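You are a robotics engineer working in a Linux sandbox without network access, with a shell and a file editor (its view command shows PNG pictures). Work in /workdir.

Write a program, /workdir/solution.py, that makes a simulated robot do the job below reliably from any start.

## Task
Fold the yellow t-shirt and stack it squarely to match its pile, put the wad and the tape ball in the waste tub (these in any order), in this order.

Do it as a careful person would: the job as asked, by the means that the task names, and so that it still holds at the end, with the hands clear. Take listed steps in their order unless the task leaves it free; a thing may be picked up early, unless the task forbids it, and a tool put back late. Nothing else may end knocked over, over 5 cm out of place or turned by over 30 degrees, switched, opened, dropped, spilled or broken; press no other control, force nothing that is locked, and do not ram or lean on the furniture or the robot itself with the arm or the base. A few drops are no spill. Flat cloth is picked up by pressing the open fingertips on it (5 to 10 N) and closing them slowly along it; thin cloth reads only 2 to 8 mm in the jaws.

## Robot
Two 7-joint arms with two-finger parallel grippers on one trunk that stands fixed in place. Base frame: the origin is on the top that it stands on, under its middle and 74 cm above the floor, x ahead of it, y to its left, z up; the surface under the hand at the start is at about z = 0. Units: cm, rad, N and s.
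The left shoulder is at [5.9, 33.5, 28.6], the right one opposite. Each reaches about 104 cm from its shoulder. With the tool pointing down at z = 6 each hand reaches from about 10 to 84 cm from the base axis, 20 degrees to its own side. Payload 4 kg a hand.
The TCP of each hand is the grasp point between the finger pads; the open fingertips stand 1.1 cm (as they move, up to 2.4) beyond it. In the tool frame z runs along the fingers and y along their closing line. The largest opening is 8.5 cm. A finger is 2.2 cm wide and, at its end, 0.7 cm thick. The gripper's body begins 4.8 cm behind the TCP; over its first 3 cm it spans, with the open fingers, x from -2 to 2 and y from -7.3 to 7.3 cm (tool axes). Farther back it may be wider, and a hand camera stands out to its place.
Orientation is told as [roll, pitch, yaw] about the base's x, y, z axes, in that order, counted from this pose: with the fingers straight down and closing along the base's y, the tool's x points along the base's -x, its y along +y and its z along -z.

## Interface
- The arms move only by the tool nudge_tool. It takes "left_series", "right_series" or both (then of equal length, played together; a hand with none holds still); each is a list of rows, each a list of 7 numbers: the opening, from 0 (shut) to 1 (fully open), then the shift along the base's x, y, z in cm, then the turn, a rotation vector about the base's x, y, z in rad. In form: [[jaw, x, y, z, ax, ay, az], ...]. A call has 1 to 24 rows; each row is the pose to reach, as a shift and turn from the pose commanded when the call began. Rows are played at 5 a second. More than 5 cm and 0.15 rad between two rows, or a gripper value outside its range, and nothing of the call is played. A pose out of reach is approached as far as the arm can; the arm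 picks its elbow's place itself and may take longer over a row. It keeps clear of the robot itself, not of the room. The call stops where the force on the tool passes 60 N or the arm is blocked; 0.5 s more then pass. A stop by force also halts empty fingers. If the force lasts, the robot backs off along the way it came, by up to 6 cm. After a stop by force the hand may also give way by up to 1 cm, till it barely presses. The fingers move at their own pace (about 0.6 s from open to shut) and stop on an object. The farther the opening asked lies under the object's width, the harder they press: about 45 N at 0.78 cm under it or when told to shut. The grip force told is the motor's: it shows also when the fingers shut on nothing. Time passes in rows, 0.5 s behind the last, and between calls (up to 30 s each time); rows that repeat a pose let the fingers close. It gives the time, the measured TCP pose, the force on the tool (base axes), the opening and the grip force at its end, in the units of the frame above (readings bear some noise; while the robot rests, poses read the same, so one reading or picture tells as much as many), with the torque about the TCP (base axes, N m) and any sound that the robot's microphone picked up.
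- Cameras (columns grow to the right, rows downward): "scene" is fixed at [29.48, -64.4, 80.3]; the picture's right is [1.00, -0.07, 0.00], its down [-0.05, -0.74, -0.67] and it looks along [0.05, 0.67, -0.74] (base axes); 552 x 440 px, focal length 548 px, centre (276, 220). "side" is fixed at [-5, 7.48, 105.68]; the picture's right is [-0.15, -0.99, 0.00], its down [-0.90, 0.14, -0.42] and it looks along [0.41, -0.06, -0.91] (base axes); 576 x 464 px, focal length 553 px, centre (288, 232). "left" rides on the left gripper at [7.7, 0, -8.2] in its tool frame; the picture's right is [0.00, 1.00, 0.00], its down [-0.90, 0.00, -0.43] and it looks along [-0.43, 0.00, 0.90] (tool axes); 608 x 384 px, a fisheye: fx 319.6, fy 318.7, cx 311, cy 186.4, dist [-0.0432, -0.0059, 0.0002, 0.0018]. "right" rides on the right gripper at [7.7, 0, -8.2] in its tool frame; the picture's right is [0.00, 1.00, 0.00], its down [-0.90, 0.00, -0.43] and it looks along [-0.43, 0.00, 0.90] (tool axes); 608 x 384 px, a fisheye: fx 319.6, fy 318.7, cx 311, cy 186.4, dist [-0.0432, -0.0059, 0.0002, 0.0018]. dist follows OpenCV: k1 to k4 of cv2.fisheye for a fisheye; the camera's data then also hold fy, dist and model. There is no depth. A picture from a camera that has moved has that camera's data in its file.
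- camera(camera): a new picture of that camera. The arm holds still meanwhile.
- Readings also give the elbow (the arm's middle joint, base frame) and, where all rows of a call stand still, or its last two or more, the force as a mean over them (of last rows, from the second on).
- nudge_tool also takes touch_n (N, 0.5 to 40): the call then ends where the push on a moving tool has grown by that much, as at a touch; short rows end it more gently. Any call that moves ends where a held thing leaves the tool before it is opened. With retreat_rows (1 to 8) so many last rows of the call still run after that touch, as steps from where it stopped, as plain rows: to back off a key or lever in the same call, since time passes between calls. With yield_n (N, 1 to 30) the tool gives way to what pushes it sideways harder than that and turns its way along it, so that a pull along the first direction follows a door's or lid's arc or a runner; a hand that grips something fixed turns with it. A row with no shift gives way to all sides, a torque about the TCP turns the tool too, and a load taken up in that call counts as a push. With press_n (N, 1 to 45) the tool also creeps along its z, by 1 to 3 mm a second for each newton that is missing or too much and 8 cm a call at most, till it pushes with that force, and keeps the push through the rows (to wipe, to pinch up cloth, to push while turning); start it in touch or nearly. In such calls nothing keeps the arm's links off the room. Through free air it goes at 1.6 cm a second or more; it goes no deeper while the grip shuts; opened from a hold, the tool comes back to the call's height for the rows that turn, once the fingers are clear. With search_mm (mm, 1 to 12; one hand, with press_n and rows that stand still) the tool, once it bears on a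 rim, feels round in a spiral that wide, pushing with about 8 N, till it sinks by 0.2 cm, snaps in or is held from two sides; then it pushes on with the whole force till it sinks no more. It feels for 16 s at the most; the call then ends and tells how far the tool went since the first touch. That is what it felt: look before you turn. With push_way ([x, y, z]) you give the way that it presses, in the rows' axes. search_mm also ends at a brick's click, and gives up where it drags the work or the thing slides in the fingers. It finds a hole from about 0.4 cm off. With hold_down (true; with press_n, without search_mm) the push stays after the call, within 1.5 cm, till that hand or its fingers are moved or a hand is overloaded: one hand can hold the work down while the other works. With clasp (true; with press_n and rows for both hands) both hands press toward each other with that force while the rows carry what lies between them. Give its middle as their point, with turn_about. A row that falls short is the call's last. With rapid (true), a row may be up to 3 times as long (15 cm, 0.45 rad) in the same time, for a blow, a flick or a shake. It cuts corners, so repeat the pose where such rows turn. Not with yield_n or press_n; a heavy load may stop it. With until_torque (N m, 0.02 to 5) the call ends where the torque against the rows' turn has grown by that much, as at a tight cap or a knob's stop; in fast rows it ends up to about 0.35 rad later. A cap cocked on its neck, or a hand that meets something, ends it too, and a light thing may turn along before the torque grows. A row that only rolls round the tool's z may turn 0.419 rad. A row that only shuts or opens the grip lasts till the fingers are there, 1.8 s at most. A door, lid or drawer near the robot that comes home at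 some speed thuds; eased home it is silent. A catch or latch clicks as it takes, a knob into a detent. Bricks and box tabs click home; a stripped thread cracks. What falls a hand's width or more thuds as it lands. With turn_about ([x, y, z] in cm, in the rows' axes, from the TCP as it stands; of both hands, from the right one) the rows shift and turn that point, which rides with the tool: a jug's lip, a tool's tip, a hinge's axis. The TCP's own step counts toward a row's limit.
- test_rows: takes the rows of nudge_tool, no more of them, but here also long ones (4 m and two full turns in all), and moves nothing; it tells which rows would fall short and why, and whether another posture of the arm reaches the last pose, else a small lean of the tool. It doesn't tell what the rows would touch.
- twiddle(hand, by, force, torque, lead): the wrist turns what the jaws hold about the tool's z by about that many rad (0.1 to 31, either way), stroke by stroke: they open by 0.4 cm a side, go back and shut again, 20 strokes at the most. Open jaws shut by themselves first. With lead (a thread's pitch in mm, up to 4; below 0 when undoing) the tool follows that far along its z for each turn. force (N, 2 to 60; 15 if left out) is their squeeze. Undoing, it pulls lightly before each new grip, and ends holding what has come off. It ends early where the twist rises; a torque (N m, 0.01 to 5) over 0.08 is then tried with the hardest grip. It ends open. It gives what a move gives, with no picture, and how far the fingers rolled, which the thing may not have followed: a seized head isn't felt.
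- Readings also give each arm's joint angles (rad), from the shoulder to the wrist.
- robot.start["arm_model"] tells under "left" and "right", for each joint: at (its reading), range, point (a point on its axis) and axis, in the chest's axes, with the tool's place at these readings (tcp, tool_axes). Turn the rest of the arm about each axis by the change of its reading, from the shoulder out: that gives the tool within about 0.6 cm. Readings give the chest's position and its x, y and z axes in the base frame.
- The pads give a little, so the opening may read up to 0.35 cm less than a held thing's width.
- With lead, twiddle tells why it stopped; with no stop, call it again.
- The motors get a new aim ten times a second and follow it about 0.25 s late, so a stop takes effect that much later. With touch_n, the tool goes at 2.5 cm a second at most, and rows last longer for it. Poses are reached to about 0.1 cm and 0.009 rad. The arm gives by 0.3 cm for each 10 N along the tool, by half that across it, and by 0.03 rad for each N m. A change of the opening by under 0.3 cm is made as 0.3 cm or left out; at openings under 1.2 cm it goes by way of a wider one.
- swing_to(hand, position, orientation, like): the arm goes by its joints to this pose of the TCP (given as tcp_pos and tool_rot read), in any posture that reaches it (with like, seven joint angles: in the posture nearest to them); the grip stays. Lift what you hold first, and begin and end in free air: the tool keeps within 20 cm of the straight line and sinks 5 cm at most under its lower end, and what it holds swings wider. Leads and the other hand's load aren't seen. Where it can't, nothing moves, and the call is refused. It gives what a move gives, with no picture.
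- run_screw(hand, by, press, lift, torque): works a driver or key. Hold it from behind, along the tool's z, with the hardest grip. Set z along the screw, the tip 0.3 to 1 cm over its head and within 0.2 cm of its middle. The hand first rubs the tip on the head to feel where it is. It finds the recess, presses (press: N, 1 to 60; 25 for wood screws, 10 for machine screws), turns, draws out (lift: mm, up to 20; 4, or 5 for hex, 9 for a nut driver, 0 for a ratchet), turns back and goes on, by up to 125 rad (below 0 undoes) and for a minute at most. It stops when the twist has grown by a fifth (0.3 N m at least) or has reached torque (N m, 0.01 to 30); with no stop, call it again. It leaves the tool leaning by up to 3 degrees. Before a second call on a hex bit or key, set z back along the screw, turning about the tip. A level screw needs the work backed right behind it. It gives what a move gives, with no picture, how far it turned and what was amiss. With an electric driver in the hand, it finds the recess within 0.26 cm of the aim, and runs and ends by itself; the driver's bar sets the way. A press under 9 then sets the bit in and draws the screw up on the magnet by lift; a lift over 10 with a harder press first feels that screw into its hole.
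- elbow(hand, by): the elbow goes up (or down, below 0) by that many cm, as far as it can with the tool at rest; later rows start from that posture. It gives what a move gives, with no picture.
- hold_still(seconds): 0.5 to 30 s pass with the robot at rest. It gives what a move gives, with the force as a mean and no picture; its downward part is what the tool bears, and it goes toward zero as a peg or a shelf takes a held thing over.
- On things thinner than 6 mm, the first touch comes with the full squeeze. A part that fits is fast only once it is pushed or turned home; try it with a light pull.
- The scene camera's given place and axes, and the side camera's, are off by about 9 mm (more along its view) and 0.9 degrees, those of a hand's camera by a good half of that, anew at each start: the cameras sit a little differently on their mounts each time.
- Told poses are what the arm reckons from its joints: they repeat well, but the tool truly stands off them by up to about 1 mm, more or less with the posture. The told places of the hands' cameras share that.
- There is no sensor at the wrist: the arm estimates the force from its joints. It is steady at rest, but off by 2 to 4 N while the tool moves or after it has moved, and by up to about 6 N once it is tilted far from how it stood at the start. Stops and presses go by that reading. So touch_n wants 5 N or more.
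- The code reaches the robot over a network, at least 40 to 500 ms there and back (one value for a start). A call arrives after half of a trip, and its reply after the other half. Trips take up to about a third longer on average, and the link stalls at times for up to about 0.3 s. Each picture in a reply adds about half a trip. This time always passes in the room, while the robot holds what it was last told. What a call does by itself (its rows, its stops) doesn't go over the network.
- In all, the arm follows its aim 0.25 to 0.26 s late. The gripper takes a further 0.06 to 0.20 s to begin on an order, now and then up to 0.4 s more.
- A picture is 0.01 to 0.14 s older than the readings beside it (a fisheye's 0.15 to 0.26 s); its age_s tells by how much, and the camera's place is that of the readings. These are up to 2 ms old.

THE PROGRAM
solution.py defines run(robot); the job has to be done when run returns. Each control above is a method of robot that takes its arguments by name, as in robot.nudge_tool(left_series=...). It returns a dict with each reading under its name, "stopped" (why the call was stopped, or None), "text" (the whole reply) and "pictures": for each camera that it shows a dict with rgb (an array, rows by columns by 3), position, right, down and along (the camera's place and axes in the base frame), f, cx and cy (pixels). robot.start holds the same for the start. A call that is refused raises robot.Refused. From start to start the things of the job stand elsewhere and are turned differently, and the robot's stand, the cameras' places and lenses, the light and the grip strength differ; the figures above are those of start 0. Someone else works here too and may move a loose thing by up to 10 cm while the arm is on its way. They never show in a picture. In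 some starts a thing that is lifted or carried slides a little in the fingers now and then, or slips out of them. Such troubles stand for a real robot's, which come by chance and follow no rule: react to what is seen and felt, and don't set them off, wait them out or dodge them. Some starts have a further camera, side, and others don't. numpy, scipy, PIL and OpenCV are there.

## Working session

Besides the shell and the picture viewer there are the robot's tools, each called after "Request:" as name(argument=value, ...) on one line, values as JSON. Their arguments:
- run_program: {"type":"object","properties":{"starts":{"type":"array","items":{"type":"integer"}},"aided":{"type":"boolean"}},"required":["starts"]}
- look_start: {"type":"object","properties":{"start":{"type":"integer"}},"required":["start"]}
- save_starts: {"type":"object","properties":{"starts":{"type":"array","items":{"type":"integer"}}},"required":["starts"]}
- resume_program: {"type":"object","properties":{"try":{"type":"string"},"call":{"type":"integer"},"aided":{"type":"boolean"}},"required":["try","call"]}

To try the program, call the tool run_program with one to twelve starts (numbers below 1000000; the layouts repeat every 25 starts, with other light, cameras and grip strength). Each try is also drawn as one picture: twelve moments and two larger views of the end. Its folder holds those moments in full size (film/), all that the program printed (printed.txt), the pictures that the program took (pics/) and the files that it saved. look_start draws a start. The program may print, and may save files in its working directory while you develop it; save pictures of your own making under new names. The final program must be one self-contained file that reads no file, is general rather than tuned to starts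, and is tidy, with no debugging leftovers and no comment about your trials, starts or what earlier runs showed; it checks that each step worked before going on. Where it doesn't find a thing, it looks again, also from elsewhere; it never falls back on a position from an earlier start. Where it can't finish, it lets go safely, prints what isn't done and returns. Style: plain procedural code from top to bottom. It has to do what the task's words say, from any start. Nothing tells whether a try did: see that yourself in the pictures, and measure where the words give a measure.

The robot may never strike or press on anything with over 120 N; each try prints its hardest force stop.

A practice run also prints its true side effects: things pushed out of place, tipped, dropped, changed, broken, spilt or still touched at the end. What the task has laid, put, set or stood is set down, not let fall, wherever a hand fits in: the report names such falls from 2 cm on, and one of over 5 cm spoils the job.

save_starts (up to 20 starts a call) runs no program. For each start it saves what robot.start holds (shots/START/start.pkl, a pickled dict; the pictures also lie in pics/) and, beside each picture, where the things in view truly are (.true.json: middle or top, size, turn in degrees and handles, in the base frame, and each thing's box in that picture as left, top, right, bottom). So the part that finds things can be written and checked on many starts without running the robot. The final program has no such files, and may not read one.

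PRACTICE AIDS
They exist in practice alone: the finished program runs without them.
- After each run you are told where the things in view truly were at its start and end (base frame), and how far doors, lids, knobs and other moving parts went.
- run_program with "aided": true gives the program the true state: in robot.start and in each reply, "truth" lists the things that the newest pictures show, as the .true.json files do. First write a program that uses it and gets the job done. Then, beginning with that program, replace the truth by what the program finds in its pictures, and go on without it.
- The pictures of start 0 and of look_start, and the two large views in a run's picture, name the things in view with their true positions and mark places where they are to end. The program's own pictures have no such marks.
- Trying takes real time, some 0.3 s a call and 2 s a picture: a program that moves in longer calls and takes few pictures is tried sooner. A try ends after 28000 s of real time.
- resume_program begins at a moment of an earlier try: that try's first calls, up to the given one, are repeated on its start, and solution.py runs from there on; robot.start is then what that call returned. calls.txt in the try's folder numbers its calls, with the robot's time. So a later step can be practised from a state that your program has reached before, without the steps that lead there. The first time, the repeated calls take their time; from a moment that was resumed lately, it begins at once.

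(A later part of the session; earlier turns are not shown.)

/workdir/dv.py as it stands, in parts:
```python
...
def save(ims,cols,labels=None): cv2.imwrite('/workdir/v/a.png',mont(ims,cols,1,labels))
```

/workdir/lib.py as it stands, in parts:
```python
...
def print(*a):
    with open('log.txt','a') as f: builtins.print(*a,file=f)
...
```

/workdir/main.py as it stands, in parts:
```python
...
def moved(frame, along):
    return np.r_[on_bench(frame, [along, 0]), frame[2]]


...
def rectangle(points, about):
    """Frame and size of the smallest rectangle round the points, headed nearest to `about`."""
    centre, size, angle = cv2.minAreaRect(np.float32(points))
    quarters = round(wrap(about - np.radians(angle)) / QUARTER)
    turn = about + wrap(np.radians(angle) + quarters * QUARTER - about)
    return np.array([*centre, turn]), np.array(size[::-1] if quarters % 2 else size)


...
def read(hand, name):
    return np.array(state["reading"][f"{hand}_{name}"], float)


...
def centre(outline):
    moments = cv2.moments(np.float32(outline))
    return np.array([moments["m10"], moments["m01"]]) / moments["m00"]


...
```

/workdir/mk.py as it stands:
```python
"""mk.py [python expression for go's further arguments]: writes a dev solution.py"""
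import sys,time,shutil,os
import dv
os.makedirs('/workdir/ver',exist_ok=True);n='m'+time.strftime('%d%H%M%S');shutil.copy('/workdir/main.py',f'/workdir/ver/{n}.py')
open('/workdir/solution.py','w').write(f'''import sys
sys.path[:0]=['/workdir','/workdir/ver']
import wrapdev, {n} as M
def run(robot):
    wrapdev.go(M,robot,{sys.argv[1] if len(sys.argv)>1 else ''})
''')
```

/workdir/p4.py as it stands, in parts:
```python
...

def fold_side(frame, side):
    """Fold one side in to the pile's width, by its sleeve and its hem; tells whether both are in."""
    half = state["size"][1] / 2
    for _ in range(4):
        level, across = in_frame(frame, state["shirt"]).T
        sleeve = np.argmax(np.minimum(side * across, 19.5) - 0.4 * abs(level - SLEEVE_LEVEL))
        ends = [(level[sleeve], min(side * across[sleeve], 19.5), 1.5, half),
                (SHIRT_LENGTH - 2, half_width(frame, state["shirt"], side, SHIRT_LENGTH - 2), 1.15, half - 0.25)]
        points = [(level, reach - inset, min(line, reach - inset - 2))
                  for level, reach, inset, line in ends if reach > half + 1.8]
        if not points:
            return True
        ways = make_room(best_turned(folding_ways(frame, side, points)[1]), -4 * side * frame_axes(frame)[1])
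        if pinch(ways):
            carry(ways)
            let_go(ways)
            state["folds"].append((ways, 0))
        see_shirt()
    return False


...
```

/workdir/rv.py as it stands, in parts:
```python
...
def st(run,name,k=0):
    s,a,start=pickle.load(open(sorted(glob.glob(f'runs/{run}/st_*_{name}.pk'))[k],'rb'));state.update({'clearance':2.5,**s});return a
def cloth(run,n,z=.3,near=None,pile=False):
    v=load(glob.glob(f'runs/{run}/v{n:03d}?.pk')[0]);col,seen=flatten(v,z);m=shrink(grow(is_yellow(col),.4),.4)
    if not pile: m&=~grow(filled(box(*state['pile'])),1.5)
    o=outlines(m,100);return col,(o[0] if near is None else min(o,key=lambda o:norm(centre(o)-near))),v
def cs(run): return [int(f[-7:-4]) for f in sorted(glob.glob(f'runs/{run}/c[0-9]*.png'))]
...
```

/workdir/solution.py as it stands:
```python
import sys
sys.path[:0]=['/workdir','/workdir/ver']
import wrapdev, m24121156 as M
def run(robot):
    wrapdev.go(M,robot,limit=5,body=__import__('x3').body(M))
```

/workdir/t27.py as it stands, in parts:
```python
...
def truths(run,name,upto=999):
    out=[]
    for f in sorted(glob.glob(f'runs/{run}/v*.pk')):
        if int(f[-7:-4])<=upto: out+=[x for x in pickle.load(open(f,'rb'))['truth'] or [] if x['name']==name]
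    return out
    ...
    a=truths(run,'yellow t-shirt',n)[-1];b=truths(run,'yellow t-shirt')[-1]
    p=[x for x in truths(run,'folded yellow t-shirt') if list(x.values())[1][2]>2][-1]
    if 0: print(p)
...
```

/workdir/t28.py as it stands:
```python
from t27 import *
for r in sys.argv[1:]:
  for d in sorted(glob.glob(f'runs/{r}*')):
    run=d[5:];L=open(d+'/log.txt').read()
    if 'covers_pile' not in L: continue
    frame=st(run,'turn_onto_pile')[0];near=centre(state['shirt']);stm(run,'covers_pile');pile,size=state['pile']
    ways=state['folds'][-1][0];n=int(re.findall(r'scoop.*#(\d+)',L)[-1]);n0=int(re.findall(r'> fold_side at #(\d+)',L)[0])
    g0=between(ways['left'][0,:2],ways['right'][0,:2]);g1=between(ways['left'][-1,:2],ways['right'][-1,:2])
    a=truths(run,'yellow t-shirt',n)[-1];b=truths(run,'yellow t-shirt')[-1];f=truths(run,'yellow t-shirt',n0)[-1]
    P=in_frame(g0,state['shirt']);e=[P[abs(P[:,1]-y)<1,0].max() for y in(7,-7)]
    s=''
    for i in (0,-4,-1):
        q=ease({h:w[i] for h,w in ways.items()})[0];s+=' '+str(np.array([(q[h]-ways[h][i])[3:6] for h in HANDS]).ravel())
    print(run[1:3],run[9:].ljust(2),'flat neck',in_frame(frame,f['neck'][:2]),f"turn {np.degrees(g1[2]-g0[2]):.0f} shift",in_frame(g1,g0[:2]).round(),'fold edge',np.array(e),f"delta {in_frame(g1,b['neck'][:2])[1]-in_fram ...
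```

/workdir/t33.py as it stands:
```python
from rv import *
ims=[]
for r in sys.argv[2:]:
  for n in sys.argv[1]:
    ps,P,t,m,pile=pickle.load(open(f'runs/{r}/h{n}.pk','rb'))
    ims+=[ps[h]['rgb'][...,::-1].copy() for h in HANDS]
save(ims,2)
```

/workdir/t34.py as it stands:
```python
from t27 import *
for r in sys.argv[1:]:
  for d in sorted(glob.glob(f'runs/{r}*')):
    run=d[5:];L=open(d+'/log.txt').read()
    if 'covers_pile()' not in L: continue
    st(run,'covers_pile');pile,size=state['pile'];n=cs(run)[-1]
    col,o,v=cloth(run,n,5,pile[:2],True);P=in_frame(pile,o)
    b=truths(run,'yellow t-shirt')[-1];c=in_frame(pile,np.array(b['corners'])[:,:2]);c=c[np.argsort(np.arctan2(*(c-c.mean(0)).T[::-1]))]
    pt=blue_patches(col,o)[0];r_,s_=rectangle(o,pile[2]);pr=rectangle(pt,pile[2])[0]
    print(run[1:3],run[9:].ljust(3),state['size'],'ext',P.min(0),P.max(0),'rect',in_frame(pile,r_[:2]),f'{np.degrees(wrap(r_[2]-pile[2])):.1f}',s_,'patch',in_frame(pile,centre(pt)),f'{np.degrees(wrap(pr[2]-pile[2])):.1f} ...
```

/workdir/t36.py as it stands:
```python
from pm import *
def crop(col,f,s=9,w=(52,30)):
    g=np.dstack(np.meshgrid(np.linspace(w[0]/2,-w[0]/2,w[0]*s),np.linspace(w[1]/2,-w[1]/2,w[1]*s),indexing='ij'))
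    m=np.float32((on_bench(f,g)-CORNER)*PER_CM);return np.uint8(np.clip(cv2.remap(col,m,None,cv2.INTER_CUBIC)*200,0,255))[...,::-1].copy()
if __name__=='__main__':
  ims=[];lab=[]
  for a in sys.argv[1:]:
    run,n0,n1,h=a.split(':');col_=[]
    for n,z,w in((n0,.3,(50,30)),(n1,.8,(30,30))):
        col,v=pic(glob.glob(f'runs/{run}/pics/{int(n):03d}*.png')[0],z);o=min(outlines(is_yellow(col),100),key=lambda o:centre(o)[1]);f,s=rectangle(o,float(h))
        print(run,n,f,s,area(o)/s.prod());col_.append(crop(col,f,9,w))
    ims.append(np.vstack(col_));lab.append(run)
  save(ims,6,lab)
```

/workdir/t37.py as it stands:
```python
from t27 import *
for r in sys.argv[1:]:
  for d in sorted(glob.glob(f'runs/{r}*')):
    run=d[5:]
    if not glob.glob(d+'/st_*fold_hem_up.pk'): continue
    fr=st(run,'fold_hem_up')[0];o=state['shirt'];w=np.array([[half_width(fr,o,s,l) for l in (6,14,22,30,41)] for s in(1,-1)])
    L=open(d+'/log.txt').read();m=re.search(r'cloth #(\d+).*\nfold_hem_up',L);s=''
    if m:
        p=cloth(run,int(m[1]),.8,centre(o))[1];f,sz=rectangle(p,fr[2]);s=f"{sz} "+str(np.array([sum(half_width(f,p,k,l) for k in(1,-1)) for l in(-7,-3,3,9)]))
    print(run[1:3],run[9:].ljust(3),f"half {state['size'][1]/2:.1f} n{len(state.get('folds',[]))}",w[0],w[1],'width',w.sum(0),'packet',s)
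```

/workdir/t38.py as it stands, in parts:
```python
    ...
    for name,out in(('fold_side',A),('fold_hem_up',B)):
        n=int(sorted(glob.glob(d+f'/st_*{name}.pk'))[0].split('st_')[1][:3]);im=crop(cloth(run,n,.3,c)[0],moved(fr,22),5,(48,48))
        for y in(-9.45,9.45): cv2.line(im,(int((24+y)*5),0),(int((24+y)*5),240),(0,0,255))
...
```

```bash
cd /workdir; grep -B3 -A2 "! STOP" runs/044_start20/log.txt | cut -c1-120; python t37.py 045; python t34.py 045; python t27.py 045 | cut -c1-130; grep -E "False|Trace|refus|STOP" runs/045*/log.txt | cut -c1-160; cat > t41.py <<'E'
from t27 import *
from t36 import crop
R=[[],[],[],[]];lab=[]
for r in sys.argv[1:]:
  for d in sorted(glob.glob(f'runs/{r}*' if '_' not in r else f'runs/{r}')):
    run=d[5:];lab.append(run);L=open(d+'/log.txt').read();ims=[]
    try:
        fr=st(run,'fold_side')[0];c=centre(state['shirt'])
        for name in('fold_side','fold_hem_up'):
            n=int(sorted(glob.glob(d+f'/st_*{name}.pk'))[0].split('st_')[1][:3]);im=crop(cloth(run,n,.3,c)[0],moved(fr,22),5,(52,52))
            for y in(-9.45,9.45): cv2.line(im,(int((26+y)*5),0),(int((26+y)*5),260),(0,0,255))
            ims.append(im)
        col,o,v=cloth(run,int(re.search(r'cloth #(\d+).*\nfold_hem_up',L)[1]),.8,c);ims.append(crop(col,rectangle(o,fr[2]+np.pi)[0],10,(30,30))[:,::-1].copy())
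        st(run,'covers_pile');p=[x for x in truths(run,'folded yellow t-shirt') if list(x.values())[1][2]>2]
        tp=np.r_[list(p[-1].values())[1][:2],np.radians([v for k,v in p[-1].items() if 'turn' in k or 'yaw' in k][0]+90)] if p else moved(state['pile'][0],.2)
        ims.append(crop(cloth(run,cs(run)[-1],5,tp[:2],True)[0],tp,10,(30,30)))
    except Exception as e: print(run,repr(e))
    for im in ims[2:]:
        for k,c in ((0,(0,0,255)),(2.5,(255,0,0))):
            a=np.array([9.45+k,11.45+k]);cv2.rectangle(im,tuple(np.int32((15-a)*10).tolist()),tuple(np.int32((15+a)*10).tolist()),c,1)
    for k in range(4): R[k].append(cv2.resize(ims[k],(260,260),interpolation=cv2.INTER_AREA) if k<len(ims) else np.zeros((260,260,3),np.uint8))
save(sum(R,[]),len(lab),lab+['']*3*len(lab))
E
python t41.py 045
```

```text
45 205 half 9.6 n2 [8.6 8.6 8.6 8.5 8.2] [8.5 8.8 9.  9.3 9.4] width [17.1 17.5 17.6 17.8 17.7] packet [21.9 18.4] [17.7 18.1 18.3 18.4]
45 207 half 9.4 n2 [8.4 8.7 8.7 8.8 8.9] [8.5 8.9 8.9 9.1 9.3] width [16.9 17.6 17.6 17.9 18.2] packet [21.9 19.1] [19.  18.7 18.7 18.8]
45 208 half 9.4 n2 [7.4 7.2 7.4 7.6 7.3] [ 8.7  9.6  9.4 10.  10.5] width [16.1 16.8 16.7 17.6 17.7] packet [22.4 18.1] [17.9 17.8 17.9 17.8]
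45 213 half 9.5 n2 [8.5 8.9 8.9 8.6 8. ] [ 8.7  9.   9.4  9.9 10.3] width [17.1 17.9 18.3 18.5 18.3] packet [22.3 19.4] [18.8 18.9 19.2 19.4]
45 216 half 9.5 n2 [9.3 9.2 9.  8.8 8.2] [8.5 8.8 9.1 9.4 9.8] width [17.9 18.  18.1 18.2 18. ] packet [21.9 18.8] [18.4 18.7 18.6 18.8]
45 225 half 9.4 n2 [8.5 8.5 8.6 8.8 8.9] [8.4 8.5 8.8 9.1 9.3] width [16.9 17.1 17.4 17.8 18.2] packet [22.1 18.8] [18.6 18.4 18.2 18.2]
45 205 [22.7 19.1] ext [-11.5  -9.8] [11.5 10.2] rect [0.  0.3] -1.4 [22.8 20.1] patch [-6.5  0.4] -4.1 | true [-10.8  -8.4  10.   -8.9   9.7   9.7 -10.1   8.2] [10.6 -1. ]
45 207 [22.7 18.9] ext [-11.3  -8.8] [11.7  9.9] rect [0.2 0.5] 0.3 [22.9 18.6] patch [-5.5  1. ] -4.1 | true [-10.3  -8.6  10.4  -8.2  11.    8.9  -9.8   9. ] [10.9 -0.1]
45 208 [22.7 18.9] ext [-11.8  -8.9] [12.3  8.9] rect [0.3 0.1] 0.5 [24.1 17.7] patch [-5.7  0.9] -1.0 | true [-10.2  -8.5  10.9  -8.   11.6   8.5 -10.3   7.9] [11.7  0.6]
45 213 [22.8 19. ] ext [-11.  -10.2] [11.6 11. ] rect [0.3 0.4] -0.2 [22.6 21.2] patch [-6.4  0.9] -1.4 | true [ -9.9  -9.2   9.7  -9.1  10.2   9.4 -10.5   8.9] [10.7  0.3]
45 216 [22.9 19. ] ext [-10.8  -9.1] [12.5 11.3] rect [0.9 1.1] -0.3 [23.3 20.5] patch [-5.6  1. ] 4.1 | true [ -8.9  -9.2  12.5  -5.5   9.8  11.1 -10.4   8.4] [11.6  2.4]
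45 225 [22.7 18.7] ext [-11.3  -8.6] [12.2 11.3] rect [0.5 1.1] 1.6 [23.2 19.8] patch [-6.2  1.9] 1.6 | true [-10.   -8.1  11.   -5.4   9.6  11.7 -10.9   8.5] [10.9  2.9]
45 205 pile err [-0.2  0.2] 0.4 [21.9 18. ] | before neck [-20.7  -0.7] c [-10.   -0.4] | after neck [18.7 -1. ] c [7.5 0.1] | tru
45 207 pile err [-0.2  0.1] -0.1 [21.7 18. ] | before neck [-20.8  -0.3] c [-9.9  0.3] | after neck [19.  -0.1] c [7.6 0.4] | true
45 208 pile err [-0.3  0.1] 1.0 [21.7 17.9] | before neck [-21.6   0.1] c [-10.1  -0.3] | after neck [20.   0.6] c [ 7.3 -0.1] | t
45 213 pile err [-0.1  0.2] -0.0 [21.9 18.1] | before neck [-21.   0.] c [-9.9  0.1] | after neck [18.9  0.3] c [7.5 0.1] | true [
45 216 pile err [-0.3  0.2] 0.5 [21.9 18.1] | before neck [-20.6  -0.8] c [-10.  -0.] | after neck [19.7  2.4] c [8.1 0.9] | true 
45 225 pile err [-0.3  0.1] 0.4 [21.7 17.9] | before neck [-21.1   1.5] c [-10.    0.3] | after neck [19.2  2.9] c [7.4 1.3] | tru
runs/045_start205/log.txt:lies_flat([ -1.57 -27.17   0.09], <(685, 2)>, 1.10) -> False #31 wall=393
runs/045_start207/log.txt:lies_flat([ -7.3  -27.65   0.17], <(621, 2)>, 1.10) -> False #31 wall=393
runs/045_start213/log.txt:lies_flat([42.13 34.17 -2.07], <(749, 2)>, 1.10) -> False #33 wall=415
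runs/045_start216/log.txt:lies_flat([ -4.57 -31.97   0.11], <(702, 2)>, 1.10) -> False #31 wall=372
runs/045_start225/log.txt:lies_flat([ -6.16 -27.58   0.06], <(697, 2)>, 1.10) -> False #31 wall=369
```

View /workdir/v/a.png

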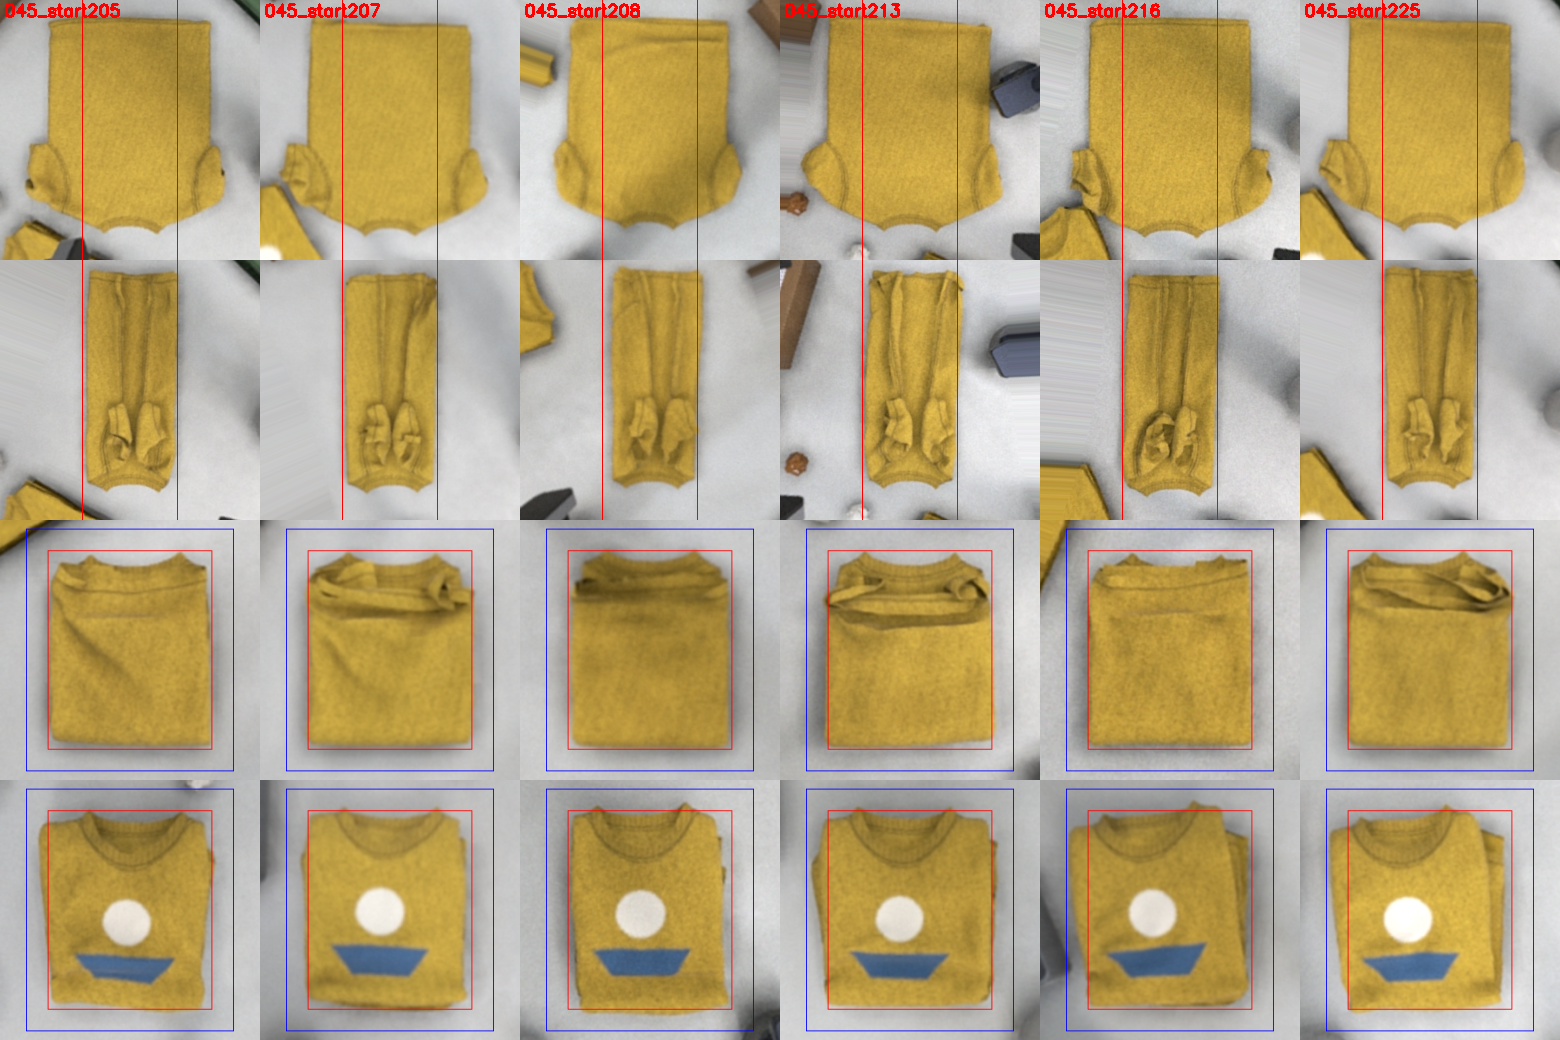

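```bash
cd /workdir && python t28.py 045 | cut -c1-200; awk '/> turn_onto_pile/{p=1} p' runs/045_start216/log.txt | cut -c1-200 | head -24; n=$(ls runs/045_start216/st_*turn_onto* | sed 's/.*st_0*//; s/_.*//'); echo $n; python mk.py "resume=('045_start216',$n),limit=5,body=__import__('x8').body(M)"
```

```text
45 205 flat neck [ 2.8 -0.3] turn 64 shift [  8. -35.] fold edge [-0.6 -0.1] delta -0.3  [-0.  -0.1 -0.1 -0.  -0.2 -0.2] [0. 0. 0. 0. 0. 0.] [ 0.1 -0.3  0.3  0.  -0.   0.1]
45 207 flat neck [ 2.3 -0.2] turn 35 shift [ 14. -35.] fold edge [-0.1 -0.2] delta 0.2  [-0.  -0.  -0.  -0.  -0.1 -0.2] [0. 0. 0. 0. 0. 0.] [ 0.1 -0.3  0.3  0.   0.   0.1]
45 208 flat neck [3.4 0.6] turn -63 shift [ 33. -23.] fold edge [-0.2  0. ] delta 0.5  [-0.3 -0.  -0.1  0.   0.   0. ] [0. 0. 0. 0. 0. 0.] [ 0.  -0.2  0.3  0.1 -0.1  0.1]
45 213 flat neck [ 3.2 -0.1] turn 70 shift [ 29. -33.] fold edge [ 0.  -0.7] delta 0.3  [ 0.  -0.   0.  -0.1 -0.2  0.1] [0. 0. 0. 0. 0. 0.] [ 0.   0.   0.   0.1 -0.2  0.1]
45 216 flat neck [ 1.9 -0.1] turn 29 shift [ 23. -31.] fold edge [-0. -0.] delta 3.2  [ 0.  -0.1 -0.1 -0.  -0.2 -0.2] [ 0.   0.   0.  -0.1  0.2 -0. ] [-0.  -0.2 -0.1  0.   0.   0. ]
45 225 flat neck [3.4 0.2] turn 40 shift [ 14. -36.] fold edge [-0.1 -0. ] delta 1.5  [-0.  -0.1 -0.1 -0.  -0.2 -0.2] [0. 0. 0. 0. 0. 0.] [ 0.1 -0.2  0.4  0.   0.   0.1]
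> turn_onto_pile at #85
    #86 swing 0 t=349 | [23.8 12.1 34.7] F[ 2. -1.  1.] w3.59 e[ 6. 34. 71.] j7 -2.0
    #87 swing 0 t=352 | [ 44.  -33.   20.4] F[ 1.  2. -1.] w8.48 e[ 18. -33.  69.] j7 0.0
    #88 nudge 1 t=354 | [23.8 12.1 34.6] F[-0. -0. -0.] w8.53 e[ 5. 34. 71.] j7 -2.0 | [ 44.  -33.   20.4] F[ 1.  2. -1.] w8.48 e[ 18. -33.  69.] j7 0.0
  cloth #89 rect [27.3 17. ] -23 [21.9 18.1] area 363
see_pile() -> ([27.31 16.96 -0.39], [21.93 18.1 ]) #89 wall=909
    #90 swing 0 t=362 | [44.  33.  20.4] F[-0.  0. -0.] w8.53 e[18. 34. 69.] j7 -0.0
    #91 swing 0 t=365 | [ 19.6 -14.6  34.2] F[ 4.  1. -0.] w8.48 e[ -2. -45.  68.] j7 0.0
  cloth #92 rect [22.8 -8.8] 38 [18.8 21.8] area 381
    #93 swing 0 t=375 | [ 24.2 -21.3  16.4] F[2. 1. 0.] w8.48 e[ 10. -30.  70.] j7 3.0
    #94 swing 0 t=380 | [ 35.7 -12.5  16.3] F[-0. -0. -1.] w8.53 e[25. 14. 61.] j7 -1.4
    #95 nudge 1 t=382 | [ 35.7 -12.5  16.3] F[-0.  0. -1.] w4.43 e[25. 14. 61.] j7 -1.4 | [ 24.2 -21.4  16.4] F[2. 2. 1.] w4.41 e[ 11. -30.  70.] j7 3.0
    #96 nudge 15 t=386 | [ 34.5 -11.2   3.2] F[ 1. -2.  3.] w0.76 e[31.  6. 49.] j7 -1.4 | [ 22.8 -19.4   3.3] F[ 3. -0.  5.] w0.67 e[ 26. -24.  65.] j7 2.6
scoop<5> -> True #96 wall=962 [0.76, 0.67]
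    #97 nudge 24 t=392 | [27.3 -2.4 28. ] F[-2. -1. -1.] w0.71 e[13. 24. 69.] j7 -1.5 | [ 15.6 -11.8  27.9] F[ 2.  1. -3.] w0.63 e[ -4. -39.  69.] j7 2.8
    #98 nudge 24 t=398 | [41.7 16.8 30.2] F[-1. -1.  0.] w0.71 e[14. 29. 70.] j7 -1.3 | [34.8  3.4 30.1] F[ 2.  1. -2.] w0.63 e[ 15. -27.  69.] j7 2.8
    #99 nudge 2 t=399 | [42.9 18.6 30.2] F[-1. -2.  0.] w0.71 e[15. 29. 69.] j7 -1.3 | [36.5  4.9 30.1] F[ 2.  1. -2.] w0.63 e[ 16. -26.  69.] j7 2.8
carry({left,right}, 1.50) -> True #99 wall=1075
    #100 hold_ 0 t=403
    #101 nudge 24 t=409 | [26.6 25.3 14. ] F[ 0. -0.  2.] w0.71 e[10. 31. 70.] j7 -1.1 | [20.9 11.5 14. ] F[4. 1. 1.] w0.61 e[ 20. -17.  65.] j7 2.6
    #102 nudge 6 t=411 | [23.2 27.1  7.9] F[ 1. -2.  2.] w0.71 e[22. 30. 68.] j7 -0.6 | [17.  13.2  8. ] F[ 2. -0. -1.] w0.61 e[ 19. -11.  62.] j7 2.5
carry({left,right}, 1.50) -> True #102 wall=1184
    #103 nudge 9 t=414 | [21.7 27.7  9.7] F[-0. -0. -1.] w3.63 e[19. 30. 69.] j7 -0.7 | [15.5 13.8  9.8] F[ 1.  1. -2.] w3.59 e[ 19. -12.  63.] j7 2.5
    #104 nudge 2 t=415 | [21.3 27.6 17.9] F[-1.  1. -1.] w3.63 e[ 1. 36. 70.] j7 -1.2 | [15.6 13.8 17.9] F[-1.  1. -1.] w3.59 e[ 17. -17.  66.] j7 2.6
85
```

Request:
resume_program(try="045_start216", call=85, aided=true)

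```text
start 216: the program ran to its end; ended at 434 s after 35 calls; force stops 0; side effects: none; picture: runs/046_start216/film.png
truly, at the start (base frame, cm): yellow t-shirt middle [34.4, -34.2, 3.2], its own corners (two of the hem, then the upper outer ends) [[26.6, -35.2, 0.1], [33.7, -33.9, 0.1], [40.0, -43.8, 0.1], [28.4, -26.9, 0.1]], the middle of its top edge [43.0, -36.0, 0.5], 20% lying open; wad middle [52.4, 2.5, 1.8], turned 148.0 degrees; waste tub top [33.0, 37.7, 0.4], turned -90.0 degrees; tape ball middle [55.0, 20.9, 1.7], turned 157.0 degrees; folded yellow t-shirt middle [27.5, 16.7, 3.1], turned -113.0 degrees; folded yellow t-shirt middle [27.3, 17.6, 1.0], turned -115.0 degrees; returned parcel middle [67.6, -23.0, 3.8], turned -89.0 degrees; waste tub middle [33.0, 37.7, 3.0], turned -90.0 degrees; returned parcel middle [67.6, 5.0, 3.0], turned -91.0 degrees; returned parcel middle [67.6, 32.0, 5.0], turned -88.0 degrees
truly, at the end (base frame, cm): yellow t-shirt middle [27.5, 17.6, 5.4], its own corners (two of the hem, then the upper outer ends) [[36.8, 18.4, 5.3], [34.1, 9.4, 5.1], [27.9, 12.9, 5.3], [29.5, 17.6, 5.0]], the middle of its top edge [38.9, 14.7, 4.2], 29% lying open; wad middle [52.4, 2.5, 1.8], turned 148.0 degrees; waste tub top [33.0, 37.7, 0.4], turned -90.0 degrees; tape ball middle [55.0, 20.9, 1.7], turned 157.0 degrees; returned parcel middle [67.6, -23.0, 3.8], turned -89.0 degrees; returned parcel middle [67.6, -50.0, 2.8], turned -88.0 degrees; folded yellow t-shirt middle [27.5, 16.7, 3.1], turned -113.0 degrees; folded yellow t-shirt middle [27.3, 17.6, 1.0], turned -115.0 degrees; green shorts middle [25.1, -69.2, 4.0], its own corners (two of the hem, then the upper outer ends)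 [[30.8, -87.6, 3.3], [32.3, -85.8, 4.2], [40.4, -74.4, 3.3], [40.3, -75.5, 4.3]], the middle of its top edge [41.1, -56.5, 4.9], 33% lying open
```

```bash
cd /workdir; grep SNAP runs/046*/log.txt | cut -c1-220; python t34.py 046; python t33.py 012 046_start216
```

```text
SNAP before carry neck [-17.8  -0.8] 0.2 corners [  0.7  -8.8   0.9   0.7   8.6   1.8 -17.2   8.3   0.5 -17.8  -8.3   2.3]
SNAP before carry neck [1.8 0.5] 7.3 corners [ 3.5 -7.7 11.4  1.3  8.8 22.  -4.9  7.7 11.6 -5.6 -6.7 10.5]
SNAP before release neck [19.6  2.3] 4.1 corners [20.5 -5.7  4.7 17.8 11.   5.1 -0.2  9.   4.5 -0.2 -8.9  5.5]
SNAP released neck [21.2  2.2] 4.2 corners [22.  -5.7  4.7 19.5 10.8  5.  -0.9  8.3  6.4  0.8 -9.2  5.3]
46 216 [22.9 19. ] ext [-10.9  -9.1] [12.5 11.3] rect [0.8 1. ] 0.6 [23.3 20.4] patch [-5.7  1. ] 3.9 | true [ -8.7  -9.2  12.5  -5.5   9.8  11.  -10.6   8.2] [11.6  2.3]
```

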